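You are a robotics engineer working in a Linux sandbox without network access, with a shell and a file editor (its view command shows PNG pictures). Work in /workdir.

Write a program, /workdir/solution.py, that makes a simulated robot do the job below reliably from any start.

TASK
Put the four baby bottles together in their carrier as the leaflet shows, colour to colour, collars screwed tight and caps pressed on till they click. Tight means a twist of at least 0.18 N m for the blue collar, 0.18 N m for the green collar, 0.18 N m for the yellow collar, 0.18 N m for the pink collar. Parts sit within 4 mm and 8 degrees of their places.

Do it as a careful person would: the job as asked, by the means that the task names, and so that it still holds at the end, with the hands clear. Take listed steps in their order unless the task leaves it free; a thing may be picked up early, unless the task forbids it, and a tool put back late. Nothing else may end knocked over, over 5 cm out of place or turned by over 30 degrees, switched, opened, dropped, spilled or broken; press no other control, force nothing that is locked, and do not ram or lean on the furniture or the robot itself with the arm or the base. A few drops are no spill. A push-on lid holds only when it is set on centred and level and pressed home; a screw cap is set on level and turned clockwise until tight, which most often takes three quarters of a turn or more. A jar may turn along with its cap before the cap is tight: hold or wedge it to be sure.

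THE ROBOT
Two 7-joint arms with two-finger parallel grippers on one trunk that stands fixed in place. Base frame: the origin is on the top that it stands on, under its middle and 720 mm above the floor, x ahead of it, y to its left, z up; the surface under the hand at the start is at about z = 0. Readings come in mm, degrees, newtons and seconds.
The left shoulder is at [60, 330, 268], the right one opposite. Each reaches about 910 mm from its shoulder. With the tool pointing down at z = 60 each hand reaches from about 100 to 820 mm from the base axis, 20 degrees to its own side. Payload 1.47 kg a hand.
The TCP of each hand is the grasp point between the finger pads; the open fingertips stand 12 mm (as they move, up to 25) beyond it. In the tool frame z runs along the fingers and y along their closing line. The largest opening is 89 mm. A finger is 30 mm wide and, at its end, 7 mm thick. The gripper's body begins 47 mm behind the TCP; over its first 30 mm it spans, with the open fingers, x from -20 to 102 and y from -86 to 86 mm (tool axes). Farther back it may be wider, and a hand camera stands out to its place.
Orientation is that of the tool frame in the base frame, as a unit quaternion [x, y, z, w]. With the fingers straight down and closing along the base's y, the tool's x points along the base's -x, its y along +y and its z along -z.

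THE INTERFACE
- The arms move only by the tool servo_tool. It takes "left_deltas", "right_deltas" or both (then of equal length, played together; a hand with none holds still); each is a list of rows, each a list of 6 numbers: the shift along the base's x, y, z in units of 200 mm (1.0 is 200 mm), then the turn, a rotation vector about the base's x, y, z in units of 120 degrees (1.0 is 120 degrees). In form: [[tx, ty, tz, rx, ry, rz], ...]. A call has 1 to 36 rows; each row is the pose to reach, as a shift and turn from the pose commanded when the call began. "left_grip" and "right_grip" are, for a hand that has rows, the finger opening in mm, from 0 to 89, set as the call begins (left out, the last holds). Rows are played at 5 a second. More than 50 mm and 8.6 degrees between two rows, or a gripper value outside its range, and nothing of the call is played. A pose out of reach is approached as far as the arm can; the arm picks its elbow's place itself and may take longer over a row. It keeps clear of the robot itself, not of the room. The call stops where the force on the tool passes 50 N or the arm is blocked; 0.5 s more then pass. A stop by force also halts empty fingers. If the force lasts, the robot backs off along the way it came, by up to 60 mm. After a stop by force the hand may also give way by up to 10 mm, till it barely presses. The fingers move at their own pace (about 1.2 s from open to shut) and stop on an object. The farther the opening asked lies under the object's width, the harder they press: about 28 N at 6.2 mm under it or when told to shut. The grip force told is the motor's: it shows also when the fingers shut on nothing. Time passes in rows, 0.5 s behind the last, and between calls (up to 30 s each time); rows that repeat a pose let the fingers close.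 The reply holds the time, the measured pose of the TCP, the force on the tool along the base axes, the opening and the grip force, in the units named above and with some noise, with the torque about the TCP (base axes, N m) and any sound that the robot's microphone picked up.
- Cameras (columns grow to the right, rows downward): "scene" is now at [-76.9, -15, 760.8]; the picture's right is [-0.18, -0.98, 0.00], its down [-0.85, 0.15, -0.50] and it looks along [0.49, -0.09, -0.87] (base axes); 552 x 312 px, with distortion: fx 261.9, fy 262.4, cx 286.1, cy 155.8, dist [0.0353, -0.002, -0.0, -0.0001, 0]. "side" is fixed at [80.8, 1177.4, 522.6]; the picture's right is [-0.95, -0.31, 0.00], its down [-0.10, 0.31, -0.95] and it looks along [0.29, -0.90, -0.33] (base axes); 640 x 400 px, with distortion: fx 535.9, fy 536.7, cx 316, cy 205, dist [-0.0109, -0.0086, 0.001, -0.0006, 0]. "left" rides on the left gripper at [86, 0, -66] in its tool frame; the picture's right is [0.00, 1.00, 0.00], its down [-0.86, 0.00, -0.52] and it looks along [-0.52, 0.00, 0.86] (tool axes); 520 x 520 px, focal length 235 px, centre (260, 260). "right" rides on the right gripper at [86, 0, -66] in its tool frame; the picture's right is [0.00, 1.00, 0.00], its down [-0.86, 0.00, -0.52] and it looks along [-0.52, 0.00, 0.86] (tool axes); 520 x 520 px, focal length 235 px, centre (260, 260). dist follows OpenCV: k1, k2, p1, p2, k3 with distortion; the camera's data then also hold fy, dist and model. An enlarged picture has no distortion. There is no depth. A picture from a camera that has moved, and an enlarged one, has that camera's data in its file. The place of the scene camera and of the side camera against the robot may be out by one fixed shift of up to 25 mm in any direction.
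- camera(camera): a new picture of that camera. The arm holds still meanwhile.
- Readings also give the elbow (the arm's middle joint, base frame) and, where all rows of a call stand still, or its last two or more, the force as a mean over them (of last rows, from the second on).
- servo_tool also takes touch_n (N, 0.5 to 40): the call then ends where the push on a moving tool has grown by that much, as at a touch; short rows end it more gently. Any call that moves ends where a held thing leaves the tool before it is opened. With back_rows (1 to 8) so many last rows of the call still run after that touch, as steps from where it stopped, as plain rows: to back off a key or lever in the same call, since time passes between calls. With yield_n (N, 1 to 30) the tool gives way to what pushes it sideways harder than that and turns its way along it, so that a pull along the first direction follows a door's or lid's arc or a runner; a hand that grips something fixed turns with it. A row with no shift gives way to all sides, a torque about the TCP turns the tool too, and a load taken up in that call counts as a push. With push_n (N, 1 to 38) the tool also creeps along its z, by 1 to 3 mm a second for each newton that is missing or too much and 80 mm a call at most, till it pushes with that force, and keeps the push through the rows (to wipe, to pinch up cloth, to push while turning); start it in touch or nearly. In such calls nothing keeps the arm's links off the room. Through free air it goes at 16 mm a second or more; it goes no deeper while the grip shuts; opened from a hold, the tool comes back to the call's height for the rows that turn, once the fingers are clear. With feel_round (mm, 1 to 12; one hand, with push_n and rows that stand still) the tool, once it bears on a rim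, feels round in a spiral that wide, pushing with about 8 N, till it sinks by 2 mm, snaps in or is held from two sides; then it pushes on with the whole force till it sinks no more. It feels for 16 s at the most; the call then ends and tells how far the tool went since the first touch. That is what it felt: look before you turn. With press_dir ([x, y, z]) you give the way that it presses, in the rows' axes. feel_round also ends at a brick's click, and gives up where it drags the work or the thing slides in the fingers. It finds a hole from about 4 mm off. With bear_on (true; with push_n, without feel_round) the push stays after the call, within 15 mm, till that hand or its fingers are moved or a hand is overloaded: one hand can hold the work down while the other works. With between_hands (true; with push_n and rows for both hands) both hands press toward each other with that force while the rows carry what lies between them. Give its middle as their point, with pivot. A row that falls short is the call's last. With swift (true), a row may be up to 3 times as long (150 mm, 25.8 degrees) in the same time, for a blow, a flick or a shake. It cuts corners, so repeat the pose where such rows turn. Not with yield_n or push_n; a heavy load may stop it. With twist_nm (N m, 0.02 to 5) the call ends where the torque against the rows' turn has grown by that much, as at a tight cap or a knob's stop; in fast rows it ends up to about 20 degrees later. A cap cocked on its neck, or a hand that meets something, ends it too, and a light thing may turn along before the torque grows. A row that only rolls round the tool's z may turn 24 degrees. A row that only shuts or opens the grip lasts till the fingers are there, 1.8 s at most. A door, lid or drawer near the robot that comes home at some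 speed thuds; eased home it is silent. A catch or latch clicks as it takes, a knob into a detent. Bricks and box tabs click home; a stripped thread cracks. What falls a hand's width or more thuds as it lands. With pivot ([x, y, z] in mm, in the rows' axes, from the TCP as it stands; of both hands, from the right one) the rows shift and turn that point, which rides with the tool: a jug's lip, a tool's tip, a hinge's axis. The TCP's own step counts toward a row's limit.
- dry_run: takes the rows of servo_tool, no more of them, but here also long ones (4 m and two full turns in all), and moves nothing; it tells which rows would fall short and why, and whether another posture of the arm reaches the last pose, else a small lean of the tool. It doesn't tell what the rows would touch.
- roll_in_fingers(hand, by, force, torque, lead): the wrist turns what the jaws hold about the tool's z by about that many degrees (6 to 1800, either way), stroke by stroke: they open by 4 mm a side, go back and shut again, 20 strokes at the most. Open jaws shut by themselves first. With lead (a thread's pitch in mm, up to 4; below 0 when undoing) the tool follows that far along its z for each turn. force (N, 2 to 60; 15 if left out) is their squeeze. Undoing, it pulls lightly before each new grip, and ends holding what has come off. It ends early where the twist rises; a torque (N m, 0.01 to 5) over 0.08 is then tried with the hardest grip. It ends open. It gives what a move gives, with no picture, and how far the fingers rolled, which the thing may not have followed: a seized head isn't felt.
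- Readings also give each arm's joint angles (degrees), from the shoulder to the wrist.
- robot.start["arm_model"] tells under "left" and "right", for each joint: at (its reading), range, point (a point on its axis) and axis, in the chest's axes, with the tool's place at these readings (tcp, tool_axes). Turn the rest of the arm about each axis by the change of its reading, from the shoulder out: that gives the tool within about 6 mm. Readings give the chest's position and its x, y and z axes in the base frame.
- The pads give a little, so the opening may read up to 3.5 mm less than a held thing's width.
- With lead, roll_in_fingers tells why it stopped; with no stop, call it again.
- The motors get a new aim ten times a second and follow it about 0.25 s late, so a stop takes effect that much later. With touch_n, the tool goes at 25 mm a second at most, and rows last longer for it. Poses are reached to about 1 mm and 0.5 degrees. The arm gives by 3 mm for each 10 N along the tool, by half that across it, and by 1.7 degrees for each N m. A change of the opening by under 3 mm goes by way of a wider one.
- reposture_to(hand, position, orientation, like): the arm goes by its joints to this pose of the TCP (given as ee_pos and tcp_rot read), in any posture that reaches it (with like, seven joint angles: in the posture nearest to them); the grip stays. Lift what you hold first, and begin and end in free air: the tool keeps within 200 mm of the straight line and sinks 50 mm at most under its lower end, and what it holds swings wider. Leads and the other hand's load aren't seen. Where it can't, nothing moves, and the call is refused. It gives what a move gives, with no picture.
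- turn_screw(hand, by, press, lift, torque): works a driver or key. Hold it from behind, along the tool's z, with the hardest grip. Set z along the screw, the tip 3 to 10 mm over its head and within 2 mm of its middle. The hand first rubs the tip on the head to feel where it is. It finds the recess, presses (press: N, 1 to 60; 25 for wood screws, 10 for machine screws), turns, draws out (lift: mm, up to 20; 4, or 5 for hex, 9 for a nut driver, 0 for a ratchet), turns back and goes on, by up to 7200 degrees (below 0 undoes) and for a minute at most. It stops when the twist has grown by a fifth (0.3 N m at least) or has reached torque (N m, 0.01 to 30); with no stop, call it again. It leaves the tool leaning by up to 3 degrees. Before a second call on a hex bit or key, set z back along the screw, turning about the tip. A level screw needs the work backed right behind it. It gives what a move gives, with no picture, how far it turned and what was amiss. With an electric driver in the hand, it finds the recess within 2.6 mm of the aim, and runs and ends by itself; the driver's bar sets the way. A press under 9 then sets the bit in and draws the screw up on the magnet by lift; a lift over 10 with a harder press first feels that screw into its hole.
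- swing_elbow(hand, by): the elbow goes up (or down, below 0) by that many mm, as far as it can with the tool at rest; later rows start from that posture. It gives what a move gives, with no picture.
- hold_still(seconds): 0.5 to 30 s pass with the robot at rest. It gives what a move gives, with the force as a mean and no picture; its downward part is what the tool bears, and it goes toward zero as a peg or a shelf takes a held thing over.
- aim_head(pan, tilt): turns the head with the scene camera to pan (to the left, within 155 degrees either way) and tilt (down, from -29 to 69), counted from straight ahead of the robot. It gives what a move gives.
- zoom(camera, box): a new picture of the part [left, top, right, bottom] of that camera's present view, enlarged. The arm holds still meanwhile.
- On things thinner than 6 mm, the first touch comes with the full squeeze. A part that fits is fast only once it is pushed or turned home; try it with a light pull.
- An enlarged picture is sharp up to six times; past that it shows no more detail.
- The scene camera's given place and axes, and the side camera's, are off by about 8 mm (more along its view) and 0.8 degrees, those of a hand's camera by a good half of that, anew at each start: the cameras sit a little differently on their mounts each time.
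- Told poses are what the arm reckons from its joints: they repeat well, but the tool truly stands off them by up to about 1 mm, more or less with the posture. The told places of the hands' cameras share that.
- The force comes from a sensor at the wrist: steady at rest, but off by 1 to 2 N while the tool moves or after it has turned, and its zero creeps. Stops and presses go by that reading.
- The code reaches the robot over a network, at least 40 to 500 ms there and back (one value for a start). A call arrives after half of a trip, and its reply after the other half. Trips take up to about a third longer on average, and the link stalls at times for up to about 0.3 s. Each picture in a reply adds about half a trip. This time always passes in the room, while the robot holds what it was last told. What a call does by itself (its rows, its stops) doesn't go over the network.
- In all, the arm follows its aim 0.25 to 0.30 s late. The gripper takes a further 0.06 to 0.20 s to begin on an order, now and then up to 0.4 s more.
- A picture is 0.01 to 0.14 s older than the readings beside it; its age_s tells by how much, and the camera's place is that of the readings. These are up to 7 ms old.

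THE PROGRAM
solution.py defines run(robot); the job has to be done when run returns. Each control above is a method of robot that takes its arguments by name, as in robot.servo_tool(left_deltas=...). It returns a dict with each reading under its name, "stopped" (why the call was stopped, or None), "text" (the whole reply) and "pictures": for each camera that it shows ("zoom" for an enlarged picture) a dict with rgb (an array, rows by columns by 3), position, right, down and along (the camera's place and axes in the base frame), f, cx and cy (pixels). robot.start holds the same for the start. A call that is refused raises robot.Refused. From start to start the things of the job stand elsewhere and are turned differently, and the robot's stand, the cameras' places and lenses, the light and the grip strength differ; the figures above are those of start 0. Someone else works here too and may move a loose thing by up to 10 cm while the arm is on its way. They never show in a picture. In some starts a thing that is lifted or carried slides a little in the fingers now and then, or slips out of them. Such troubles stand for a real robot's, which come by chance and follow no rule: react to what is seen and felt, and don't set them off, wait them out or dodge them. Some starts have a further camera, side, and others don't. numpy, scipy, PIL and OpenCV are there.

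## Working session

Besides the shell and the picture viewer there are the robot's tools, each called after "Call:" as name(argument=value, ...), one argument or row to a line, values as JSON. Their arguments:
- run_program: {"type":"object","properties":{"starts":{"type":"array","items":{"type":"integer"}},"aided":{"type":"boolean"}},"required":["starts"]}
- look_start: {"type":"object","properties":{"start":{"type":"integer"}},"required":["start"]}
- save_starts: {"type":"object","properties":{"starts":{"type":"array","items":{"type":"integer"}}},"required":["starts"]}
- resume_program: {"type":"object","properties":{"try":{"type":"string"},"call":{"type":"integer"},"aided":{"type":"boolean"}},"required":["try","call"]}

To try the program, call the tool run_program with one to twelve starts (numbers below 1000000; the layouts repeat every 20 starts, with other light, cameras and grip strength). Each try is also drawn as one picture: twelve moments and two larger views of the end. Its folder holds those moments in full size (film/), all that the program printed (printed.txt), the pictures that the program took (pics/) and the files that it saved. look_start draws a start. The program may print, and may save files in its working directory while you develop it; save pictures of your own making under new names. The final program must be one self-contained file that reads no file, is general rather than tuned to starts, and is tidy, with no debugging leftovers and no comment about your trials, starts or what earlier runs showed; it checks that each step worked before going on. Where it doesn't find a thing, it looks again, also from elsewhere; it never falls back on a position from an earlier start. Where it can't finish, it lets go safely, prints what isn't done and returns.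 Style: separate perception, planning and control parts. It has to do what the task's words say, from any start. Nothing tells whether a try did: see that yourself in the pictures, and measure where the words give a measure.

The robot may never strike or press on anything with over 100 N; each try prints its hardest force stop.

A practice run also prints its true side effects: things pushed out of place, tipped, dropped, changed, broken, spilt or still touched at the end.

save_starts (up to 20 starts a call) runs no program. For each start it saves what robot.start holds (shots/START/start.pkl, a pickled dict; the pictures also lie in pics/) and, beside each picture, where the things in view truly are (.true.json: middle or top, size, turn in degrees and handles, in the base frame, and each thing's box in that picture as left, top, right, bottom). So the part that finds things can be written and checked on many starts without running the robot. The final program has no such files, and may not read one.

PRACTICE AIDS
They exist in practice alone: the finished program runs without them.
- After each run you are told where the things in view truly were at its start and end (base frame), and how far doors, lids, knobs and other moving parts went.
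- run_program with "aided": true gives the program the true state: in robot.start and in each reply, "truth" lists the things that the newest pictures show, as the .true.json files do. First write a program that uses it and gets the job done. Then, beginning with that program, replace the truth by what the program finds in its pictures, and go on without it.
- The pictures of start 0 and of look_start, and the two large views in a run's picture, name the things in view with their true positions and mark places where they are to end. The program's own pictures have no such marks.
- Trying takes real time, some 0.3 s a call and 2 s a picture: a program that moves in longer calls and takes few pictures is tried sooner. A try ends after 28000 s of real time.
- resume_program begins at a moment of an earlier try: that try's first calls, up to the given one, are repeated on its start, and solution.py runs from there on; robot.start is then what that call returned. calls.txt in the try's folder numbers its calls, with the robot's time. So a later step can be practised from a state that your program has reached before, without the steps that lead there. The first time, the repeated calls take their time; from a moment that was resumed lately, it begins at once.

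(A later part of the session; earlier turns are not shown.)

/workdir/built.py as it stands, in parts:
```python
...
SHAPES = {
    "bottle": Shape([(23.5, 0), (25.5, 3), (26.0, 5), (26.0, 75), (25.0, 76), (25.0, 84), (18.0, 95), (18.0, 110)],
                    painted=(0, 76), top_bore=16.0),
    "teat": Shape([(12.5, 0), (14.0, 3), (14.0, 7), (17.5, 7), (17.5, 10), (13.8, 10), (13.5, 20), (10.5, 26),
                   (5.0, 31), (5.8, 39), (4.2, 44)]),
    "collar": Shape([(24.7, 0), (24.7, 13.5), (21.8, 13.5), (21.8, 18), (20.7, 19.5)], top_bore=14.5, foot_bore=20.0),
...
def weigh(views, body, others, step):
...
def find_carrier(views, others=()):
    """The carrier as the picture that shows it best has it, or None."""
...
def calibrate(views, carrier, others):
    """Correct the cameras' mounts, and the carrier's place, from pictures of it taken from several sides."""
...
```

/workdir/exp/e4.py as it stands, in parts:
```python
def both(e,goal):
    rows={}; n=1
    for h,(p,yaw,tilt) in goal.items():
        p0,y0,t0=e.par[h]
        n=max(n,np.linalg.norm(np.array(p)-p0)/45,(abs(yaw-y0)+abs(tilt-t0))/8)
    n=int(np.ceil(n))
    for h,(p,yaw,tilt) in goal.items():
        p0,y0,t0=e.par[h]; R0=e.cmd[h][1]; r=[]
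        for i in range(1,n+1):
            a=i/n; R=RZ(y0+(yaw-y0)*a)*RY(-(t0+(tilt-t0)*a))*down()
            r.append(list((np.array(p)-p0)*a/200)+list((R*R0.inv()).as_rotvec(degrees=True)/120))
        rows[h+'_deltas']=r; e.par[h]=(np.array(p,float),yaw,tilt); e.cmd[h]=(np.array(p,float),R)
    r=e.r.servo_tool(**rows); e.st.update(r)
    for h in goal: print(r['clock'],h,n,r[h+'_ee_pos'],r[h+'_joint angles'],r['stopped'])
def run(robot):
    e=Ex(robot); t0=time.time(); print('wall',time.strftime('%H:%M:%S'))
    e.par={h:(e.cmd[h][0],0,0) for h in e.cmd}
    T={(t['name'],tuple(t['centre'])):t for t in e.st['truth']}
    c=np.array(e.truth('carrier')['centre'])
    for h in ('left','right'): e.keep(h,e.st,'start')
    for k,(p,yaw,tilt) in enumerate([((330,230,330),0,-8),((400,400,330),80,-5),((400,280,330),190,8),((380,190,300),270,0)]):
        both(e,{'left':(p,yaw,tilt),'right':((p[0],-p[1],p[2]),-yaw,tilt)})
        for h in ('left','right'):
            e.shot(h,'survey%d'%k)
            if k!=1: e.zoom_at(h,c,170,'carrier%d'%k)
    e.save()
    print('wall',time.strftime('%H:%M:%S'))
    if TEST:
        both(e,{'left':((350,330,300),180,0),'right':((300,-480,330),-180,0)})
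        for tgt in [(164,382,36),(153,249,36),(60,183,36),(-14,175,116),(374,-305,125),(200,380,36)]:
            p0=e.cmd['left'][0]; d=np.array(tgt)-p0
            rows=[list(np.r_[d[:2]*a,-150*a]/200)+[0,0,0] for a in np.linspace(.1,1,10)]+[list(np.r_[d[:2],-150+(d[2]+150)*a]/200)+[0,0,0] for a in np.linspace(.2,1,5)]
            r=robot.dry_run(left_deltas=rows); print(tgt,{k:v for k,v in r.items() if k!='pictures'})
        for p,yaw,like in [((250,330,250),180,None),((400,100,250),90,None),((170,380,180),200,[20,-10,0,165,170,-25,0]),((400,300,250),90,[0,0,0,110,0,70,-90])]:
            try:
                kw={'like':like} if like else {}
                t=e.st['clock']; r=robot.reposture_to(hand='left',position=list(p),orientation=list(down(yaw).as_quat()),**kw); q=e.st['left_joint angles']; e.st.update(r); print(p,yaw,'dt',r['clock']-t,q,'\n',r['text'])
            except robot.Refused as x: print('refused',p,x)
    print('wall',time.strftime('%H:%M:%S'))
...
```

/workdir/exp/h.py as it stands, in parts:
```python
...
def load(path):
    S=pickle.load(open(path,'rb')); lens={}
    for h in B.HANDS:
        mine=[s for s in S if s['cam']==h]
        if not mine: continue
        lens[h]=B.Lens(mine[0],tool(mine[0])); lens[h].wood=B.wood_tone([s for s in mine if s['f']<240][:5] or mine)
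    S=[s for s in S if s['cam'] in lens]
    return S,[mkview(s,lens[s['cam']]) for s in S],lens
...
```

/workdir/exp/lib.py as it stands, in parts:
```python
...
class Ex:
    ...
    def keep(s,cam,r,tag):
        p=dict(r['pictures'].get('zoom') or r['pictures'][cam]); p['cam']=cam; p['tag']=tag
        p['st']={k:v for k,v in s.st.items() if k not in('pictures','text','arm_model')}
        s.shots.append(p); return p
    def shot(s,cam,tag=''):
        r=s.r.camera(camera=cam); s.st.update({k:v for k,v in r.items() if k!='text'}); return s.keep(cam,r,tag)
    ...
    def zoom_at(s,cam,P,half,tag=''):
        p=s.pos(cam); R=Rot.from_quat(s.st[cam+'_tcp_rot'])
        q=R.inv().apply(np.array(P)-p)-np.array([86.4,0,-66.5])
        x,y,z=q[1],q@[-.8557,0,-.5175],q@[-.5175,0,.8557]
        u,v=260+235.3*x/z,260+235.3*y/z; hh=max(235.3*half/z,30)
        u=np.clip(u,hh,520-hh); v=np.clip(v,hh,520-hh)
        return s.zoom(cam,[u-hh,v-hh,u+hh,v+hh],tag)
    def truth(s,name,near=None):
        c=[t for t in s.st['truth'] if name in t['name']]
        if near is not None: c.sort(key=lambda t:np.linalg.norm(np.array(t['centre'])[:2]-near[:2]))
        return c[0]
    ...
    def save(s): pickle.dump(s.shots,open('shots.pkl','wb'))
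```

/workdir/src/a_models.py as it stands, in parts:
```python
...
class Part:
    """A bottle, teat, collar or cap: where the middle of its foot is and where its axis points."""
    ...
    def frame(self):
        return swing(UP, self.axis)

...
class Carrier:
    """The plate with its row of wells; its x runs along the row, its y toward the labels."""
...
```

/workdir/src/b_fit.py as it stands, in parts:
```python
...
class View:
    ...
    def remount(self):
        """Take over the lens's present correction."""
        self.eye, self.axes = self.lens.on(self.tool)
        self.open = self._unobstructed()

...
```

View /workdir/view/a.png

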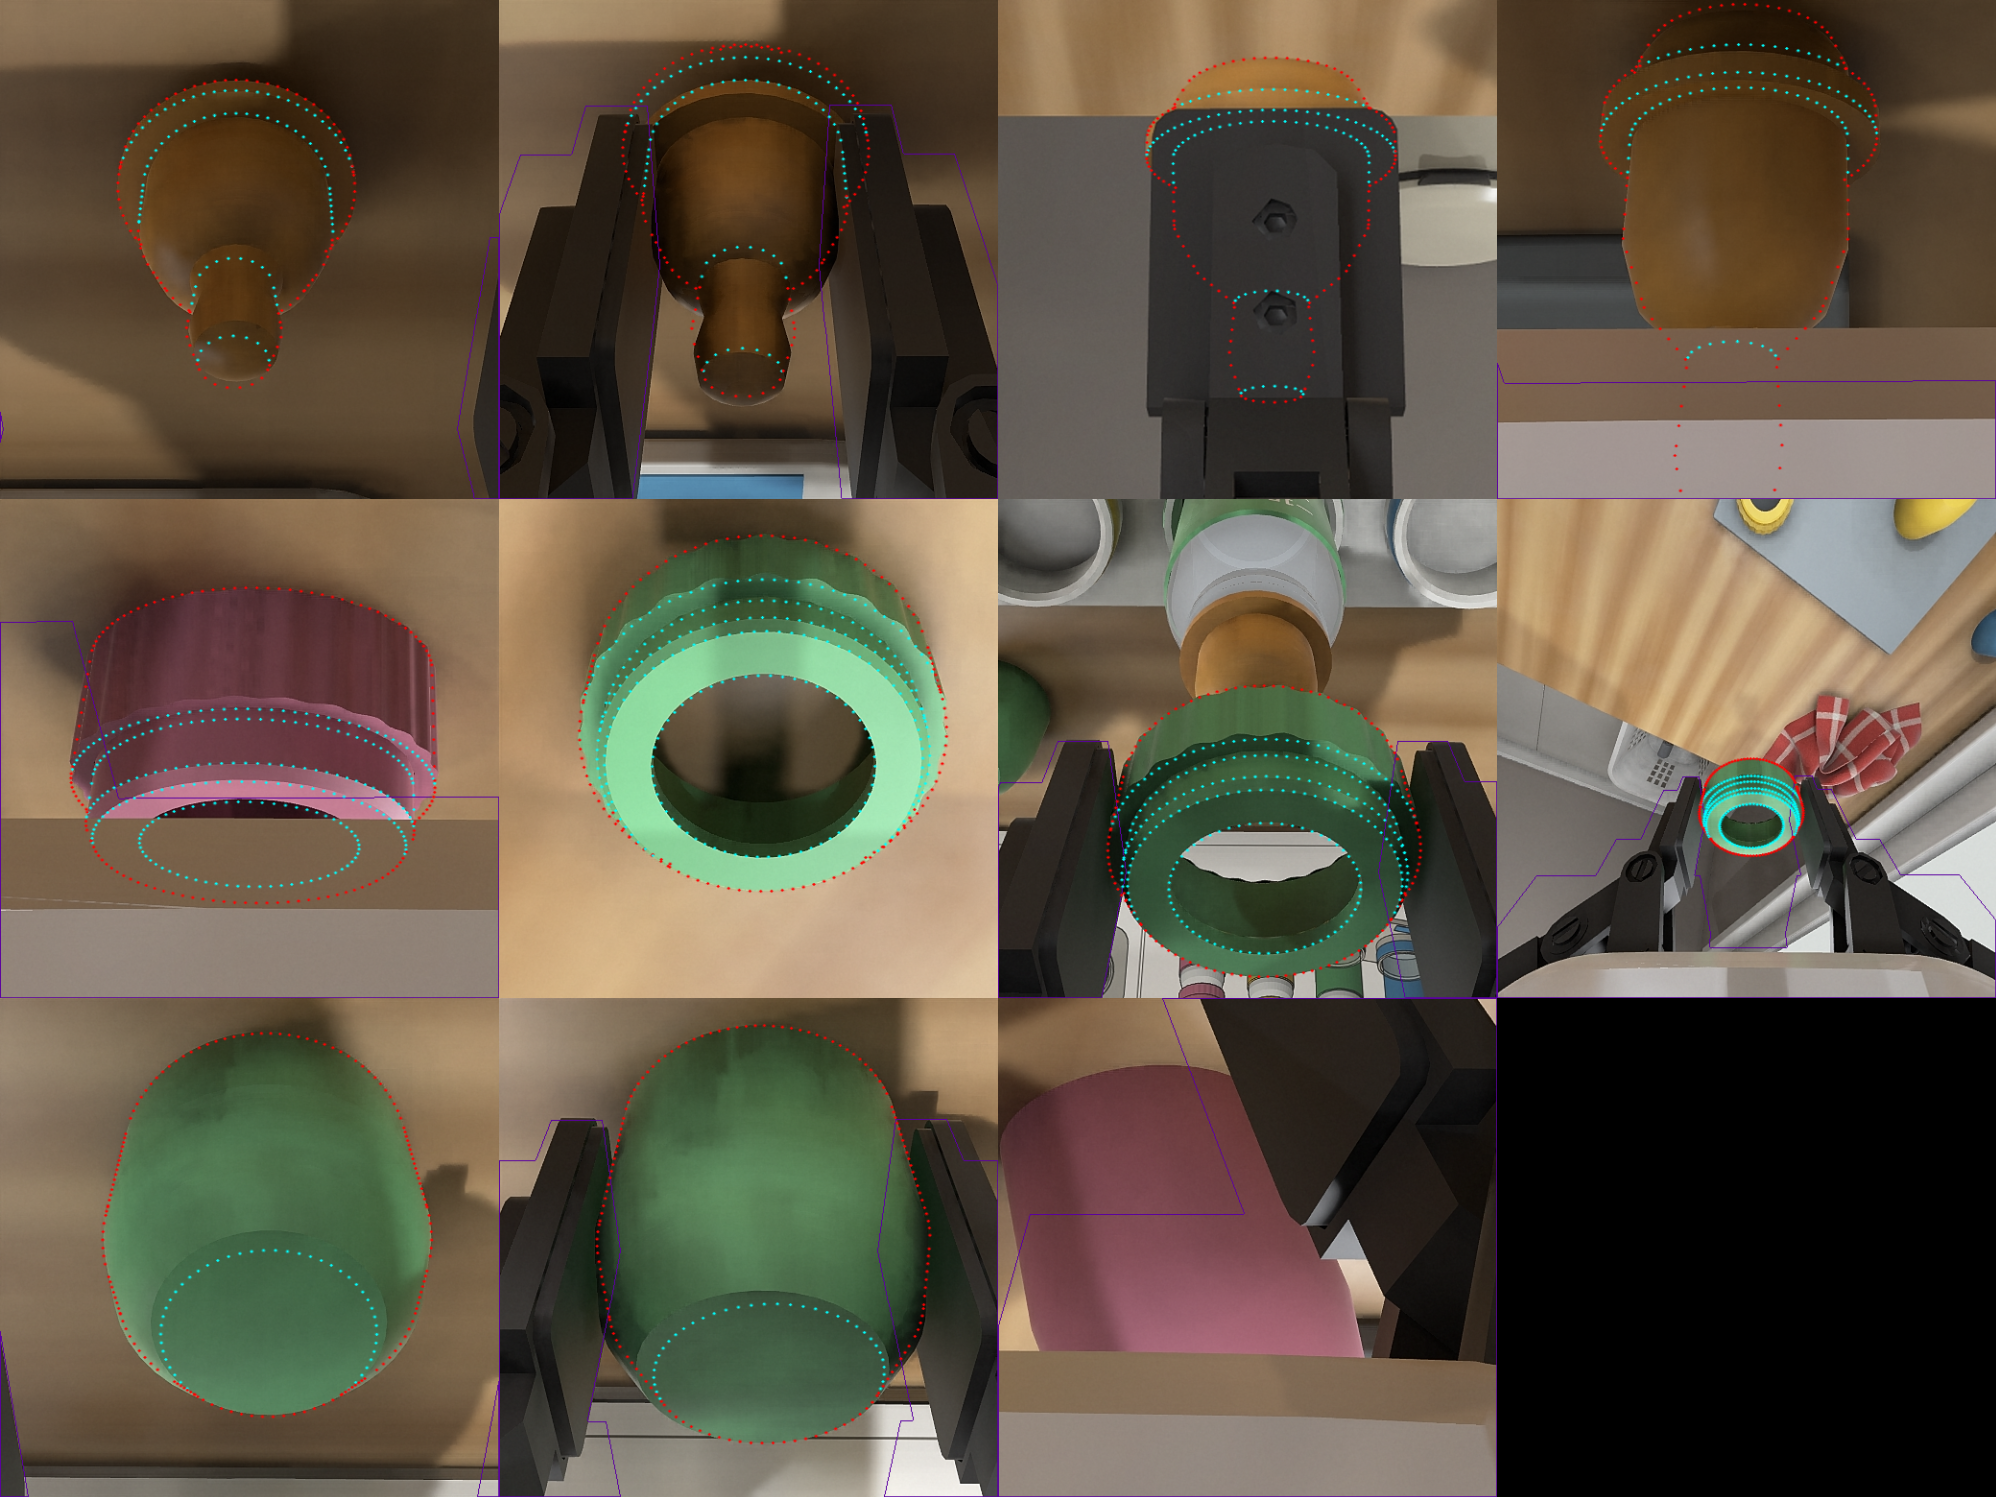

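```bash
cd /workdir && python - <<'E'
t=open('exp/e4.py').read()
both=t[:t.index("    for h in goal: print")]
open('exp/e5.py','w').write(both+'''
def run(robot):
    e=Ex(robot); e.par={h:(e.cmd[h][0],0,0) for h in e.cmd}
    T={}
    def note():
        for t in e.st['truth']: T[(t['name'],tuple(t['centre']))]=t
    note(); c=np.array(e.truth('carrier')['centre'])
    for h in ('left','right'): e.keep(h,e.st,'start')
    for k,(p,yaw,tilt) in enumerate([((330,230,330),0,-8),((400,400,330),80,-5),((400,280,330),190,8),((380,190,300),270,0)]):
        both(e,{'left':(p,yaw,tilt),'right':((p[0],-p[1],p[2]),-yaw,tilt)})
        for h in ('left','right'):
            s=e.shot(h,'survey%d'%k); note()
            if k!=1: e.zoom_at(h,c,170,'carrier%d'%k)
            for kind,half in ((('teat',32),('baby',75)) if (h=='left')!=(k==3) else (('collar',35),('cap',42))):
                cand=[t for t in T.values() if kind in t['name'] and t['tilt']<1]
                t=min(cand,key=lambda t:np.linalg.norm(np.array(t['centre'][:2])-[380,250 if kind in('teat','baby') else -250]))
                q=(np.array(t['centre'])-s['position']); z=q@s['along']; u=235*(q@s['right'])/z; v=235*(q@s['down'])/z
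                if z>50 and abs(u)<230 and -230<v<40: e.zoom_at(h,t['centre'],half,t['name'])['thing']=t
    e.save(); pickle.dump(list(T.values()),open('truth.pkl','wb'))
''')
E
cat exp/lib.py exp/e5.py > solution.py; python -c "import ast;ast.parse(open('/workdir/solution.py').read())"
```

```text
(no output)
```

Call:
run_program(
  starts=[0,1,2,3,4,5,7,10,11,12,15,17],
  aided=true,
)

```text
start 0: the program ran to its end; ended at 14 s after 28 calls; force stops 0; side effects: none; picture: runs/012_start0/film.png
truly, at the start (base frame, mm): bottle carrier middle [370.0, -70.0, 15.0], turned -90.0 degrees; blue baby bottle middle [433.0, 233.0, 63.0], turned -89.0 degrees; rubber teat middle [249.0, 60.0, 22.0], turned 76.0 degrees; green baby bottle middle [481.0, 27.0, 55.0], turned -108.0 degrees; rubber teat middle [351.0, 149.0, 30.0], turned 91.0 degrees; yellow baby bottle middle [618.0, 416.0, 55.0], turned -140.0 degrees; rubber teat middle [613.0, 254.0, 22.0], turned 170.0 degrees; pink baby bottle middle [526.0, 253.0, 55.0], turned 10.0 degrees; rubber teat middle [190.0, 335.0, 22.0], turned -169.0 degrees; blue collar middle [476.0, -314.0, 18.0], turned -9.0 degrees; blue bottle cap middle [578.0, -418.0, 23.0], turned -44.0 degrees; green collar middle [363.0, -617.0, 10.0], turned -90.0 degrees; green bottle cap middle [470.0, -147.0, 23.0], turned -23.0 degrees; yellow collar middle [289.0, -463.0, 18.0], turned 90.0 degrees; yellow bottle cap middle [413.0, -395.0, 31.0], turned -31.0 degrees; pink collar middle [172.0, -232.0, 10.0], turned 49.0 degrees
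truly, at the end (base frame, mm): bottle carrier middle [370.0, -70.0, 15.0], turned -90.0 degrees; blue baby bottle middle [433.0, 233.0, 63.0], turned -89.0 degrees; rubber teat middle [249.0, 60.0, 22.0], turned 76.0 degrees; green baby bottle middle [481.0, 27.0, 55.0], turned -108.0 degrees; rubber teat middle [351.0, 149.0, 30.0], turned 91.0 degrees; yellow baby bottle middle [618.0, 416.0, 55.0], turned -140.0 degrees; rubber teat middle [613.0, 254.0, 22.0], turned 170.0 degrees; pink baby bottle middle [526.0, 253.0, 55.0], turned 10.0 degrees; rubber teat middle [190.0, 335.0, 22.0], turned -169.0 degrees; blue collar middle [476.0, -314.0, 18.0], turned -9.0 degrees; blue bottle cap middle [578.0, -418.0, 23.0], turned -44.0 degrees; green collar middle [363.0, -617.0, 10.0], turned -90.0 degrees; green bottle cap middle [470.0, -147.0, 23.0], turned -23.0 degrees; yellow collar middle [289.0, -463.0, 18.0], turned 90.0 degrees; yellow bottle cap middle [413.0, -395.0, 31.0], turned -31.0 degrees; pink collar middle [172.0, -232.0, 10.0], turned 49.0 degrees

start 1: the program ran to its end; ended at 17 s after 29 calls; force stops 0; side effects: none; picture: runs/012_start1/film.png
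truly, at the start (base frame, mm): bottle carrier middle [370.0, 130.0, 15.0], turned -90.0 degrees; blue baby bottle middle [574.0, 514.0, 25.0], turned -90.0 degrees; rubber teat middle [380.0, 453.0, 30.0], turned 83.0 degrees; green baby bottle middle [495.0, 300.0, 55.0], turned 62.0 degrees; rubber teat middle [370.0, 371.0, 30.0], turned 83.0 degrees; yellow baby bottle middle [499.0, 552.0, 63.0], turned 33.0 degrees; rubber teat middle [184.0, 509.0, 22.0], turned -88.0 degrees; pink baby bottle middle [390.0, 536.0, 63.0], turned -97.0 degrees; rubber teat middle [220.0, 253.0, 22.0], turned -60.0 degrees; blue collar middle [575.0, -278.0, 10.0], turned -179.0 degrees; blue bottle cap middle [370.0, -107.0, 31.0], turned 90.0 degrees; green collar middle [481.0, 100.0, 10.0], turned 3.0 degrees; green bottle cap middle [334.0, -384.0, 23.0], turned 71.0 degrees; yellow collar middle [287.0, -273.0, 18.0], turned 90.0 degrees; yellow bottle cap middle [563.0, -121.0, 23.0], turned -5.0 degrees; pink collar middle [409.0, -258.0, 18.0], turned 148.0 degrees
truly, at the end (base frame, mm): bottle carrier middle [370.0, 130.0, 15.0], turned -90.0 degrees; blue baby bottle middle [574.0, 514.0, 25.0], turned -90.0 degrees; rubber teat middle [380.0, 453.0, 30.0], turned 83.0 degrees; green baby bottle middle [495.0, 300.0, 55.0], turned 62.0 degrees; rubber teat middle [370.0, 371.0, 30.0], turned 83.0 degrees; yellow baby bottle middle [499.0, 552.0, 63.0], turned 33.0 degrees; rubber teat middle [184.0, 509.0, 22.0], turned -88.0 degrees; pink baby bottle middle [390.0, 536.0, 63.0], turned -97.0 degrees; rubber teat middle [220.0, 253.0, 22.0], turned -60.0 degrees; blue collar middle [575.0, -278.0, 10.0], turned -179.0 degrees; blue bottle cap middle [370.0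, -107.0, 31.0], turned 90.0 degrees; green collar middle [481.0, 100.0, 10.0], turned 3.0 degrees; green bottle cap middle [334.0, -384.0, 23.0], turned 71.0 degrees; yellow collar middle [287.0, -273.0, 18.0], turned 90.0 degrees; yellow bottle cap middle [563.0, -121.0, 23.0], turned -5.0 degrees; pink collar middle [409.0, -258.0, 18.0], turned 148.0 degrees

start 2: the program ran to its end; ended at 18 s after 29 calls; force stops 0; side effects: none; picture: runs/012_start2/film.png
truly, at the start (base frame, mm): bottle carrier middle [325.0, -22.0, 15.0], turned -90.0 degrees; blue baby bottle middle [379.0, 285.0, 63.0], turned -105.0 degrees; rubber teat middle [533.0, 426.0, 22.0], turned -51.0 degrees; green baby bottle middle [485.0, 358.0, 55.0], turned 95.0 degrees; rubber teat middle [191.0, 139.0, 22.0], turned -27.0 degrees; yellow baby bottle middle [388.0, 461.0, 55.0], turned -75.0 degrees; rubber teat middle [219.0, 381.0, 30.0], turned 90.0 degrees; pink baby bottle middle [302.0, 381.0, 63.0], turned -90.0 degrees; rubber teat middle [60.0, 183.0, 22.0], turned -100.0 degrees; blue collar middle [237.0, -257.0, 18.0], turned 90.0 degrees; blue bottle cap middle [223.0, -147.0, 23.0], turned -81.0 degrees; green collar middle [453.0, -433.0, 14.0], turned 14.0 degrees; green bottle cap middle [511.0, -268.0, 23.0], turned 158.0 degrees; yellow collar middle [323.0, -348.0, 18.0], turned -97.0 degrees; yellow bottle cap middle [441.0, -38.0, 23.0], turned -104.0 degrees; pink collar middle [429.0, -515.0, 10.0], turned 49.0 degrees
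truly, at the end (base frame, mm): bottle carrier middle [325.0, -22.0, 15.0], turned -90.0 degrees; blue baby bottle middle [379.0, 285.0, 63.0], turned -105.0 degrees; rubber teat middle [533.0, 426.0, 22.0], turned -51.0 degrees; green baby bottle middle [485.0, 358.0, 55.0], turned 95.0 degrees; rubber teat middle [191.0, 139.0, 22.0], turned -27.0 degrees; yellow baby bottle middle [388.0, 461.0, 55.0], turned -75.0 degrees; rubber teat middle [219.0, 381.0, 30.0], turned 90.0 degrees; pink baby bottle middle [302.0, 381.0, 63.0], turned -90.0 degrees; rubber teat middle [60.0, 183.0, 22.0], turned -100.0 degrees; blue collar middle [237.0, -257.0, 18.0], turned 90.0 degrees; blue bottle cap middle [223.0, -147.0, 23.0], turned -81.0 degrees; green collar middle [453.0, -433.0, 14.0], turned 14.0 degrees; green bottle cap middle [511.0, -268.0, 23.0], turned 158.0 degrees; yellow collar middle [323.0, -348.0, 18.0], turned -97.0 degrees; yellow bottle cap middle [441.0, -38.0, 23.0], turned -104.0 degrees; pink collar middle [429.0, -515.0, 10.0], turned 49.0 degrees

start 3: the program ran to its end; ended at 18 s after 28 calls; force stops 0; side effects: none; picture: runs/012_start3/film.png
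truly, at the start (base frame, mm): bottle carrier middle [370.0, 30.0, 15.0], turned -90.0 degrees; blue baby bottle middle [482.0, 120.0, 55.0], turned 23.0 degrees; rubber teat middle [271.0, 179.0, 22.0], turned -64.0 degrees; green baby bottle middle [483.0, -2.0, 55.0], turned -117.0 degrees; rubber teat middle [616.0, 329.0, 22.0], turned 52.0 degrees; yellow baby bottle middle [460.0, 395.0, 63.0], turned 23.0 degrees; rubber teat middle [466.0, 262.0, 30.0], turned 49.0 degrees; pink baby bottle middle [370.0, 433.0, 63.0], turned -90.0 degrees; rubber teat middle [131.0, 161.0, 22.0], turned -73.0 degrees; blue collar middle [176.0, -176.0, 10.0], turned 90.0 degrees; blue bottle cap middle [302.0, -476.0, 23.0], turned 6.0 degrees; green collar middle [446.0, -313.0, 18.0], turned -77.0 degrees; green bottle cap middle [418.0, -221.0, 31.0], turned 45.0 degrees; yellow collar middle [255.0, -89.0, 10.0], turned 0.0 degrees; yellow bottle cap middle [456.0, -430.0, 27.0], turned 2.0 degrees; pink collar middle [601.0, -289.0, 10.0], turned 21.0 degrees
truly, at the end (base frame, mm): bottle carrier middle [370.0, 30.0, 15.0], turned -90.0 degrees; blue baby bottle middle [482.0, 120.0, 55.0], turned 23.0 degrees; rubber teat middle [271.0, 179.0, 22.0], turned -64.0 degrees; green baby bottle middle [483.0, -2.0, 55.0], turned -117.0 degrees; rubber teat middle [616.0, 329.0, 22.0], turned 52.0 degrees; yellow baby bottle middle [460.0, 395.0, 63.0], turned 23.0 degrees; rubber teat middle [466.0, 262.0, 30.0], turned 49.0 degrees; pink baby bottle middle [370.0, 433.0, 63.0], turned -90.0 degrees; rubber teat middle [131.0, 161.0, 22.0], turned -73.0 degrees; blue collar middle [176.0, -176.0, 10.0], turned 90.0 degrees; blue bottle cap middle [302.0, -476.0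, 23.0], turned 6.0 degrees; green collar middle [446.0, -313.0, 18.0], turned -77.0 degrees; green bottle cap middle [418.0, -221.0, 31.0], turned 45.0 degrees; yellow collar middle [255.0, -89.0, 10.0], turned 0.0 degrees; yellow bottle cap middle [456.0, -430.0, 27.0], turned 2.0 degrees; pink collar middle [601.0, -289.0, 10.0], turned 21.0 degrees

start 4: the program ran to its end; ended at 20 s after 29 calls; force stops 0; side effects: none; picture: runs/012_start4/film.png
truly, at the start (base frame, mm): bottle carrier middle [257.0, 41.0, 15.0], turned -92.0 degrees; blue baby bottle middle [483.0, 328.0, 26.0], turned -96.0 degrees; rubber teat middle [134.0, 189.0, 22.0], turned -175.0 degrees; green baby bottle middle [401.0, 120.0, 55.0], turned 175.0 degrees; rubber teat middle [361.0, 190.0, 22.0], turned 119.0 degrees; yellow baby bottle middle [383.0, 450.0, 63.0], turned -63.0 degrees; rubber teat middle [187.0, 433.0, 30.0], turned 90.0 degrees; pink baby bottle middle [270.0, 433.0, 63.0], turned -90.0 degrees; rubber teat middle [377.0, 288.0, 30.0], turned 97.0 degrees; blue collar middle [387.0, -284.0, 18.0], turned 4.0 degrees; blue bottle cap middle [385.0, 1.0, 23.0], turned -99.0 degrees; green collar middle [269.0, -302.0, 18.0], turned 0.0 degrees; green bottle cap middle [254.0, -374.0, 31.0], turned -88.0 degrees; yellow collar middle [187.0, -373.0, 18.0], turned 90.0 degrees; yellow bottle cap middle [441.0, -429.0, 24.0], turned 72.0 degrees; pink collar middle [178.0, -471.0, 10.0], turned 157.0 degrees
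truly, at the end (base frame, mm): bottle carrier middle [257.0, 41.0, 15.0], turned -92.0 degrees; blue baby bottle middle [483.0, 328.0, 26.0], turned -96.0 degrees; rubber teat middle [134.0, 189.0, 22.0], turned -175.0 degrees; green baby bottle middle [401.0, 120.0, 55.0], turned 175.0 degrees; rubber teat middle [361.0, 190.0, 22.0], turned 119.0 degrees; yellow baby bottle middle [383.0, 450.0, 63.0], turned -63.0 degrees; rubber teat middle [187.0, 433.0, 30.0], turned 90.0 degrees; pink baby bottle middle [270.0, 433.0, 63.0], turned -90.0 degrees; rubber teat middle [377.0, 288.0, 30.0], turned 97.0 degrees; blue collar middle [387.0, -284.0, 18.0], turned 4.0 degrees; blue bottle cap middle [385.0, 1.0, 23.0], turned -99.0 degrees; green collar middle [269.0, -302.0, 18.0], turned 0.0 degrees; green bottle cap middle [254.0, -374.0, 31.0], turned -88.0 degrees; yellow collar middle [187.0, -373.0, 18.0], turned 90.0 degrees; yellow bottle cap middle [441.0, -429.0, 24.0], turned 72.0 degrees; pink collar middle [178.0, -471.0, 10.0], turned 157.0 degrees

start 5: the program ran to its end; ended at 22 s after 29 calls; force stops 0; side effects: none; picture: runs/012_start5/film.png
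truly, at the start (base frame, mm): bottle carrier middle [374.0, -59.0, 15.0], turned -95.0 degrees; blue baby bottle middle [623.0, 265.0, 55.0], turned -87.0 degrees; rubber teat middle [241.0, 62.0, 22.0], turned 21.0 degrees; green baby bottle middle [487.0, -69.0, 55.0], turned -38.0 degrees; rubber teat middle [532.0, 263.0, 22.0], turned -109.0 degrees; yellow baby bottle middle [440.0, 298.0, 63.0], turned -145.0 degrees; rubber teat middle [100.0, 187.0, 22.0], turned 137.0 degrees; pink baby bottle middle [362.0, 331.0, 63.0], turned -89.0 degrees; rubber teat middle [495.0, 65.0, 22.0], turned 79.0 degrees; blue collar middle [287.0, -307.0, 18.0], turned 90.0 degrees; blue bottle cap middle [417.0, -313.0, 31.0], turned -60.0 degrees; green collar middle [504.0, -403.0, 14.0], turned -14.0 degrees; green bottle cap middle [526.0, -316.0, 23.0], turned -61.0 degrees; yellow collar middle [287.0, -473.0, 18.0], turned 90.0 degrees; yellow bottle cap middle [206.0, -275.0, 23.0], turned 79.0 degrees; pink collar middle [365.0, -440.0, 18.0], turned -101.0 degrees
truly, at the end (base frame, mm): bottle carrier middle [374.0, -59.0, 15.0], turned -95.0 degrees; blue baby bottle middle [623.0, 265.0, 55.0], turned -87.0 degrees; rubber teat middle [241.0, 62.0, 22.0], turned 21.0 degrees; green baby bottle middle [487.0, -69.0, 55.0], turned -38.0 degrees; rubber teat middle [532.0, 263.0, 22.0], turned -109.0 degrees; yellow baby bottle middle [440.0, 298.0, 63.0], turned -145.0 degrees; rubber teat middle [100.0, 187.0, 22.0], turned 137.0 degrees; pink baby bottle middle [362.0, 331.0, 63.0], turned -89.0 degrees; rubber teat middle [495.0, 65.0, 22.0], turned 79.0 degrees; blue collar middle [287.0, -307.0, 18.0], turned 90.0 degrees; blue bottle cap middle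 [417.0, -313.0, 31.0], turned -60.0 degrees; green collar middle [504.0, -403.0, 14.0], turned -14.0 degrees; green bottle cap middle [526.0, -316.0, 23.0], turned -61.0 degrees; yellow collar middle [287.0, -473.0, 18.0], turned 90.0 degrees; yellow bottle cap middle [206.0, -275.0, 23.0], turned 79.0 degrees; pink collar middle [365.0, -440.0, 18.0], turned -101.0 degrees

start 7: the program ran to its end; ended at 23 s after 28 calls; force stops 0; side effects: none; picture: runs/012_start7/film.png
truly, at the start (base frame, mm): bottle carrier middle [363.0, 15.0, 15.0], turned -95.0 degrees; blue baby bottle middle [446.0, 373.0, 63.0], turned 83.0 degrees; rubber teat middle [237.0, 177.0, 22.0], turned -75.0 degrees; green baby bottle middle [490.0, 156.0, 55.0], turned -149.0 degrees; rubber teat middle [471.0, 23.0, 22.0], turned -150.0 degrees; yellow baby bottle middle [460.0, 560.0, 25.0], turned 177.0 degrees; rubber teat middle [645.0, 439.0, 22.0], turned -67.0 degrees; pink baby bottle middle [370.0, 433.0, 63.0], turned -90.0 degrees; rubber teat middle [613.0, 368.0, 22.0], turned -114.0 degrees; blue collar middle [287.0, -207.0, 18.0], turned 90.0 degrees; blue bottle cap middle [479.0, -63.0, 23.0], turned 104.0 degrees; green collar middle [571.0, -249.0, 10.0], turned 131.0 degrees; green bottle cap middle [151.0, -126.0, 23.0], turned -172.0 degrees; yellow collar middle [398.0, -216.0, 18.0], turned -9.0 degrees; yellow bottle cap middle [336.0, -479.0, 23.0], turned -135.0 degrees; pink collar middle [416.0, -301.0, 18.0], turned -143.0 degrees
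truly, at the end (base frame, mm): bottle carrier middle [363.0, 15.0, 15.0], turned -95.0 degrees; blue baby bottle middle [446.0, 373.0, 63.0], turned 83.0 degrees; rubber teat middle [237.0, 177.0, 22.0], turned -75.0 degrees; green baby bottle middle [490.0, 156.0, 55.0], turned -149.0 degrees; rubber teat middle [471.0, 23.0, 22.0], turned -150.0 degrees; yellow baby bottle middle [460.0, 560.0, 25.0], turned 177.0 degrees; rubber teat middle [645.0, 439.0, 22.0], turned -67.0 degrees; pink baby bottle middle [370.0, 433.0, 63.0], turned -90.0 degrees; rubber teat middle [613.0, 368.0, 22.0], turned -114.0 degrees; blue collar middle [287.0, -207.0, 18.0], turned 90.0 degrees; blue bottle cap middle [479.0, -63.0, 23.0], turned 104.0 degrees; green collar middle [571.0, -249.0, 10.0], turned 131.0 degrees; green bottle cap middle [151.0, -126.0, 23.0], turned -172.0 degrees; yellow collar middle [398.0, -216.0, 18.0], turned -9.0 degrees; yellow bottle cap middle [336.0, -479.0, 23.0], turned -135.0 degrees; pink collar middle [416.0, -301.0, 18.0], turned -143.0 degrees

start 10: the program ran to its end; ended at 16 s after 29 calls; force stops 0; side effects: none; picture: runs/012_start10/film.png
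truly, at the start (base frame, mm): bottle carrier middle [365.0, -70.0, 15.0], turned -89.0 degrees; blue baby bottle middle [485.0, 66.0, 55.0], turned 39.0 degrees; rubber teat middle [180.0, 203.0, 22.0], turned 164.0 degrees; green baby bottle middle [471.0, -180.0, 55.0], turned -154.0 degrees; rubber teat middle [641.0, 259.0, 22.0], turned -38.0 degrees; yellow baby bottle middle [480.0, 346.0, 63.0], turned -89.0 degrees; rubber teat middle [527.0, 182.0, 18.0], turned -92.0 degrees; pink baby bottle middle [370.0, 333.0, 63.0], turned -90.0 degrees; rubber teat middle [216.0, 67.0, 22.0], turned 125.0 degrees; blue collar middle [287.0, -307.0, 18.0], turned 90.0 degrees; blue bottle cap middle [358.0, -391.0, 31.0], turned 153.0 degrees; green collar middle [418.0, -288.0, 18.0], turned -49.0 degrees; green bottle cap middle [464.0, -29.0, 23.0], turned 61.0 degrees; yellow collar middle [256.0, -205.0, 10.0], turned -52.0 degrees; yellow bottle cap middle [439.0, -490.0, 31.0], turned 68.0 degrees; pink collar middle [443.0, -584.0, 11.0], turned 85.0 degrees
truly, at the end (base frame, mm): bottle carrier middle [365.0, -70.0, 15.0], turned -89.0 degrees; blue baby bottle middle [485.0, 66.0, 55.0], turned 39.0 degrees; rubber teat middle [180.0, 203.0, 22.0], turned 164.0 degrees; green baby bottle middle [471.0, -180.0, 55.0], turned -154.0 degrees; rubber teat middle [641.0, 259.0, 22.0], turned -38.0 degrees; yellow baby bottle middle [480.0, 346.0, 63.0], turned -89.0 degrees; rubber teat middle [527.0, 182.0, 18.0], turned -92.0 degrees; pink baby bottle middle [370.0, 333.0, 63.0], turned -90.0 degrees; rubber teat middle [216.0, 67.0, 22.0], turned 125.0 degrees; blue collar middle [287.0, -307.0, 18.0], turned 90.0 degrees; blue bottle cap middle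 [358.0, -391.0, 31.0], turned 153.0 degrees; green collar middle [418.0, -288.0, 18.0], turned -49.0 degrees; green bottle cap middle [464.0, -29.0, 23.0], turned 61.0 degrees; yellow collar middle [256.0, -205.0, 10.0], turned -52.0 degrees; yellow bottle cap middle [439.0, -490.0, 31.0], turned 68.0 degrees; pink collar middle [443.0, -584.0, 11.0], turned 85.0 degrees

start 11: the program ran to its end; ended at 15 s after 29 calls; force stops 0; side effects: none; picture: runs/012_start11/film.png
truly, at the start (base frame, mm): bottle carrier middle [370.0, -20.0, 15.0], turned -90.0 degrees; blue baby bottle middle [571.0, 314.0, 25.0], turned 98.0 degrees; rubber teat middle [369.0, 292.0, 30.0], turned 91.0 degrees; green baby bottle middle [485.0, 8.0, 55.0], turned -59.0 degrees; rubber teat middle [466.0, 214.0, 30.0], turned -30.0 degrees; yellow baby bottle middle [450.0, 377.0, 63.0], turned -89.0 degrees; rubber teat middle [201.0, 140.0, 22.0], turned -54.0 degrees; pink baby bottle middle [541.0, 403.0, 55.0], turned -132.0 degrees; rubber teat middle [288.0, 207.0, 30.0], turned 91.0 degrees; blue collar middle [601.0, -470.0, 10.0], turned -32.0 degrees; blue bottle cap middle [597.0, -252.0, 23.0], turned -25.0 degrees; green collar middle [442.0, -236.0, 18.0], turned 109.0 degrees; green bottle cap middle [402.0, -509.0, 23.0], turned 27.0 degrees; yellow collar middle [238.0, -554.0, 10.0], turned 100.0 degrees; yellow bottle cap middle [275.0, -204.0, 27.0], turned 25.0 degrees; pink collar middle [565.0, -368.0, 10.0], turned 161.0 degrees
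truly, at the end (base frame, mm): bottle carrier middle [370.0, -20.0, 15.0], turned -90.0 degrees; blue baby bottle middle [571.0, 314.0, 25.0], turned 98.0 degrees; rubber teat middle [369.0, 292.0, 30.0], turned 91.0 degrees; green baby bottle middle [485.0, 8.0, 55.0], turned -59.0 degrees; rubber teat middle [466.0, 214.0, 30.0], turned -30.0 degrees; yellow baby bottle middle [450.0, 377.0, 63.0], turned -89.0 degrees; rubber teat middle [201.0, 140.0, 22.0], turned -54.0 degrees; pink baby bottle middle [541.0, 403.0, 55.0], turned -132.0 degrees; rubber teat middle [288.0, 207.0, 30.0], turned 91.0 degrees; blue collar middle [601.0, -470.0, 10.0], turned -32.0 degrees; blue bottle cap middle [597.0, -252.0, 23.0], turned -25.0 degrees; green collar middle [442.0, -236.0, 18.0], turned 109.0 degrees; green bottle cap middle [402.0, -509.0, 23.0], turned 27.0 degrees; yellow collar middle [238.0, -554.0, 10.0], turned 100.0 degrees; yellow bottle cap middle [275.0, -204.0, 27.0], turned 25.0 degrees; pink collar middle [565.0, -368.0, 10.0], turned 161.0 degrees

start 12: the program ran to its end; ended at 17 s after 29 calls; force stops 0; side effects: none; picture: runs/012_start12/film.png
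truly, at the start (base frame, mm): bottle carrier middle [297.0, -37.0, 15.0], turned -90.0 degrees; blue baby bottle middle [438.0, 16.0, 55.0], turned -12.0 degrees; rubber teat middle [436.0, 233.0, 30.0], turned 14.0 degrees; green baby bottle middle [422.0, 304.0, 63.0], turned -14.0 degrees; rubber teat middle [363.0, 490.0, 22.0], turned 179.0 degrees; yellow baby bottle middle [529.0, 419.0, 55.0], turned -20.0 degrees; rubber teat middle [237.0, 383.0, 30.0], turned 90.0 degrees; pink baby bottle middle [72.0, 194.0, 55.0], turned -43.0 degrees; rubber teat middle [425.0, 476.0, 22.0], turned -94.0 degrees; blue collar middle [424.0, -61.0, 10.0], turned -104.0 degrees; blue bottle cap middle [519.0, -222.0, 23.0], turned 176.0 degrees; green collar middle [532.0, -418.0, 10.0], turned 126.0 degrees; green bottle cap middle [412.0, -156.0, 23.0], turned -20.0 degrees; yellow collar middle [346.0, -408.0, 18.0], turned -135.0 degrees; yellow bottle cap middle [482.0, -334.0, 23.0], turned 72.0 degrees; pink collar middle [378.0, -539.0, 10.0], turned 77.0 degrees
truly, at the end (base frame, mm): bottle carrier middle [297.0, -37.0, 15.0], turned -90.0 degrees; blue baby bottle middle [438.0, 16.0, 55.0], turned -12.0 degrees; rubber teat middle [436.0, 233.0, 30.0], turned 14.0 degrees; green baby bottle middle [422.0, 304.0, 63.0], turned -14.0 degrees; rubber teat middle [363.0, 490.0, 22.0], turned 179.0 degrees; yellow baby bottle middle [529.0, 419.0, 55.0], turned -20.0 degrees; rubber teat middle [237.0, 383.0, 30.0], turned 90.0 degrees; pink baby bottle middle [72.0, 194.0, 55.0], turned -43.0 degrees; rubber teat middle [425.0, 476.0, 22.0], turned -94.0 degrees; blue collar middle [424.0, -61.0, 10.0], turned -104.0 degrees; blue bottle cap middle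 [519.0, -222.0, 23.0], turned 176.0 degrees; green collar middle [532.0, -418.0, 10.0], turned 126.0 degrees; green bottle cap middle [412.0, -156.0, 23.0], turned -20.0 degrees; yellow collar middle [346.0, -408.0, 18.0], turned -135.0 degrees; yellow bottle cap middle [482.0, -334.0, 23.0], turned 72.0 degrees; pink collar middle [378.0, -539.0, 10.0], turned 77.0 degrees

start 15: the program ran to its end; ended at 20 s after 30 calls; force stops 0; side effects: none; picture: runs/012_start15/film.png
truly, at the start (base frame, mm): bottle carrier middle [355.0, -20.0, 15.0], turned -97.0 degrees; blue baby bottle middle [589.0, 298.0, 55.0], turned 1.0 degrees; rubber teat middle [370.0, 300.0, 30.0], turned 90.0 degrees; green baby bottle middle [493.0, 100.0, 26.0], turned 4.0 degrees; rubber teat middle [551.0, 458.0, 22.0], turned 28.0 degrees; yellow baby bottle middle [468.0, 311.0, 63.0], turned -69.0 degrees; rubber teat middle [541.0, 389.0, 22.0], turned -97.0 degrees; pink baby bottle middle [370.0, 383.0, 63.0], turned -90.0 degrees; rubber teat middle [208.0, 129.0, 22.0], turned 48.0 degrees; blue collar middle [489.0, 11.0, 10.0], turned 83.0 degrees; blue bottle cap middle [575.0, -275.0, 23.0], turned -77.0 degrees; green collar middle [381.0, -480.0, 14.0], turned -174.0 degrees; green bottle cap middle [373.0, -236.0, 31.0], turned -11.0 degrees; yellow collar middle [287.0, -423.0, 18.0], turned 90.0 degrees; yellow bottle cap middle [241.0, -209.0, 27.0], turned 1.0 degrees; pink collar middle [453.0, -264.0, 18.0], turned -154.0 degrees
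truly, at the end (base frame, mm): bottle carrier middle [355.0, -20.0, 15.0], turned -97.0 degrees; blue baby bottle middle [589.0, 298.0, 55.0], turned 1.0 degrees; rubber teat middle [370.0, 300.0, 30.0], turned 90.0 degrees; green baby bottle middle [493.0, 100.0, 26.0], turned 4.0 degrees; rubber teat middle [551.0, 458.0, 22.0], turned 28.0 degrees; yellow baby bottle middle [468.0, 311.0, 63.0], turned -69.0 degrees; rubber teat middle [541.0, 389.0, 22.0], turned -97.0 degrees; pink baby bottle middle [370.0, 383.0, 63.0], turned -90.0 degrees; rubber teat middle [208.0, 129.0, 22.0], turned 48.0 degrees; blue collar middle [489.0, 11.0, 10.0], turned 83.0 degrees; blue bottle cap middle [575.0, -275.0, 23.0], turned -77.0 degrees; green collar middle [381.0, -480.0, 14.0], turned -174.0 degrees; green bottle cap middle [373.0, -236.0, 31.0], turned -11.0 degrees; yellow collar middle [287.0, -423.0, 18.0], turned 90.0 degrees; yellow bottle cap middle [241.0, -209.0, 27.0], turned 1.0 degrees; pink collar middle [453.0, -264.0, 18.0], turned -154.0 degrees

start 17: the program ran to its end; ended at 21 s after 28 calls; force stops 0; side effects: none; picture: runs/012_start17/film.png
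truly, at the start (base frame, mm): bottle carrier middle [320.0, 30.0, 15.0], turned -90.0 degrees; blue baby bottle middle [558.0, 400.0, 55.0], turned 173.0 degrees; rubber teat middle [462.0, 336.0, 22.0], turned 90.0 degrees; green baby bottle middle [393.0, 319.0, 63.0], turned -112.0 degrees; rubber teat middle [456.0, 87.0, 22.0], turned 96.0 degrees; yellow baby bottle middle [514.0, 498.0, 55.0], turned 150.0 degrees; rubber teat middle [427.0, 149.0, 22.0], turned 128.0 degrees; pink baby bottle middle [468.0, 151.0, 26.0], turned 25.0 degrees; rubber teat middle [164.0, 382.0, 22.0], turned -9.0 degrees; blue collar middle [200.0, -71.0, 10.0], turned -83.0 degrees; blue bottle cap middle [362.0, -188.0, 31.0], turned 52.0 degrees; green collar middle [375.0, -474.0, 10.0], turned 142.0 degrees; green bottle cap middle [460.0, -303.0, 27.0], turned 104.0 degrees; yellow collar middle [237.0, -373.0, 18.0], turned 90.0 degrees; yellow bottle cap middle [428.0, -10.0, 23.0], turned 111.0 degrees; pink collar middle [320.0, -290.0, 18.0], turned 90.0 degrees
truly, at the end (base frame, mm): bottle carrier middle [320.0, 30.0, 15.0], turned -90.0 degrees; blue baby bottle middle [558.0, 400.0, 55.0], turned 173.0 degrees; rubber teat middle [462.0, 336.0, 22.0], turned 90.0 degrees; green baby bottle middle [393.0, 319.0, 63.0], turned -112.0 degrees; rubber teat middle [456.0, 87.0, 22.0], turned 96.0 degrees; yellow baby bottle middle [514.0, 498.0, 55.0], turned 150.0 degrees; rubber teat middle [427.0, 149.0, 22.0], turned 128.0 degrees; pink baby bottle middle [468.0, 151.0, 26.0], turned 25.0 degrees; rubber teat middle [164.0, 382.0, 22.0], turned -9.0 degrees; blue collar middle [200.0, -71.0, 10.0], turned -83.0 degrees; blue bottle cap middle [362.0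, -188.0, 31.0], turned 52.0 degrees; green collar middle [375.0, -474.0, 10.0], turned 142.0 degrees; green bottle cap middle [460.0, -303.0, 27.0], turned 104.0 degrees; yellow collar middle [237.0, -373.0, 18.0], turned 90.0 degrees; yellow bottle cap middle [428.0, -10.0, 23.0], turned 111.0 degrees; pink collar middle [320.0, -290.0, 18.0], turned 90.0 degrees
```

```bash
cd /workdir && cat >> exp/h.py <<'E'
import glob,os
RUNS=sorted(glob.glob('runs/01[12]_start*/shots.pkl'),key=lambda p:int(p.split('start')[1].split('/')[0]))
def num(p): return int(p.split('start')[1].split('/')[0])
def calibrated(path,fresh=False):
    S,V,lens=load(path); f=path.replace('shots.pkl','cal.pkl')
    if os.path.exists(f) and not fresh:
        err,o,fr,col=pickle.load(open(f,'rb')); c=B.Carrier(o,fr,col)
        for h in lens: lens[h].error=err[h]
        for v in V: v.remount()
    else:
        W=[v for s,v in zip(S,V) if 'thing' not in s]
        c=B.find_carrier([v for v in W if v.focal<240]); c=B.calibrate(W,c,[])
        for v in V: v.remount()
        pickle.dump(({h:lens[h].error for h in lens},c.origin,c.frame,c.colours),open(f,'wb'))
    return S,V,lens,c
def topart(t):
    n=t['name']; kind='teat' if 'teat' in n else 'cap' if 'cap' in n else 'collar' if 'collar' in n else 'bottle' if 'baby' in n else None
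    if kind: return B.Part(kind,'amber' if kind=='teat' else n.split()[0],np.array(t['centre'])-B.UP*B.SHAPES[kind].height/2)
LAY=pickle.load(open('/workdir/layouts.pkl','rb'))
E
cat > exp/v3.py <<'E'
from h import *
for p in RUNS:
    t=time.time(); S,V,lens,c=calibrated(p,True); T=LAY[num(p)][0]
    print(num(p),c.origin[:2]-T['centre'][:2],np.round(np.degrees(np.arctan2(c.frame[1,0],c.frame[0,0])),1),T['yaw'],c.colours[0],[np.round(np.r_[l.error[:3],np.degrees(l.error[3:])],1) for l in lens.values()],round(B.weigh([v for s,v in zip(S,V) if 'carrier' in s['tag']],c,[],.5).score,2),round(time.time()-t,1))
E
python exp/v3.py
```

```text
0 [2.82 0.11] 90.0 -90.0 pink [array([0.4, 2.9, 3.8, 0.4, 0.1, 0.1]), array([-2. ,  3.1,  3.4,  0.2,  0.1, -0.4])] 0.82 2.6
1 [3.3  0.05] 90.0 -90.0 pink [array([-8. , -0.9, -4.1,  0.1, -0.2,  0.5]), array([ 0.8, -0.1, -4. , -0.4, -0.2,  0.7])] 0.81 2.6
2 [3.25 0.07] 90.0 -90.0 pink [array([ 2.4,  0.3,  1.8, -0.5, -0.4,  0.6]), array([-2.2,  5.2,  2.7,  0.1,  0.3,  0.3])] 0.81 2.1
3 [3.51 0.76] 90.2 -90.0 pink [array([-1.8,  3.4, 11.6,  0.2, -0.5, -0. ]), array([ 0.7, -2.6,  8. ,  0.1, -0.4, -0.1])] 0.77 2.0
4 [2.23 0.23] 87.7 -92.0 pink [array([-4.8,  0.3, -5.7,  0.2, -0.3,  0.1]), array([ 1.3, -2.6,  7.7, -0.4,  0.1,  0.4])] 0.73 2.1
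5 [ 2.75 -0.47] 85.3 -95.0 pink [array([-5.3, -2.8,  2.4,  0.4, -0.5,  0.1]), array([ 2.4,  3.2, -6.2,  0.2, -0. ,  0. ])] 0.78 1.7
7 [ 2.74 -1.41] 85.4 -95.0 pink [array([-1.8,  1.9,  9.7, -0.1, -0.4,  0.1]), array([0.6, 0.2, 5.2, 0.1, 0.2, 0.4])] 0.78 2.3
8 [ 2.53 -0.34] 86.4 -94.0 pink [array([-6.6, -2.7, -4.9, -0.4, -0.2, -0.3]), array([-1.9, -3.5, -8.6, -0. ,  0.2, -0.8])] 0.75 2.0
9 [ 2.62 -0.4 ] 91.9 -88.0 pink [array([-0.8, -2.2,  3.7,  0.1, -0.2, -0.1]), array([-3.6,  2.8,  3.3, -0.2, -0.3,  0. ])] 0.81 2.1
10 [2.61 0.01] 91.0 -89.0 pink [array([ 2.9, -0. ,  2.2, -0. , -0.5,  0.5]), array([ 2.8, -0.6,  0.9,  0.1,  0.1, -0.1])] 0.76 2.2
11 [3.43 0.4 ] 89.9 -90.0 pink [array([-5.4,  0.9, 15.6, -0.5,  0. , -0. ]), array([ 4.5,  2.3, -5.2,  0. ,  0. ,  0.1])] 0.79 1.6
12 [-76.84  -0.19] -90.5 -90.0 blue [array([ 3.1,  1. ,  4.3,  0. , -0. ,  0.4]), array([ 4.5,  0.1, -0.6, -0.3,  0.2,  0.2])] 0.22 2.4
14 [3.68 0.44] 89.1 -91.0 pink [array([-0.3,  3.1, -5.5, -0.5, -0.1, -0.3]), array([ 2.6,  9.5, -5.6, -0.1,  0.2,  0.3])] 0.71 2.1
15 [ 3.43 -0.05] 83.0 -97.0 pink [array([-2.3, -4.4, 10.8,  0.2, -0.5,  0. ]), array([-0.4,  0.8,  4. , -0.1,  0.4, -0.6])] 0.8 2.5
17 [2.37 0.36] 90.0 -90.0 pink [array([-3.7, -0.4,  4.8, -0. , -0.1, -0.1]), array([ 5.1, -0.7, -0.7,  0.6, -0.3,  0.2])] 0.77 2.2
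```

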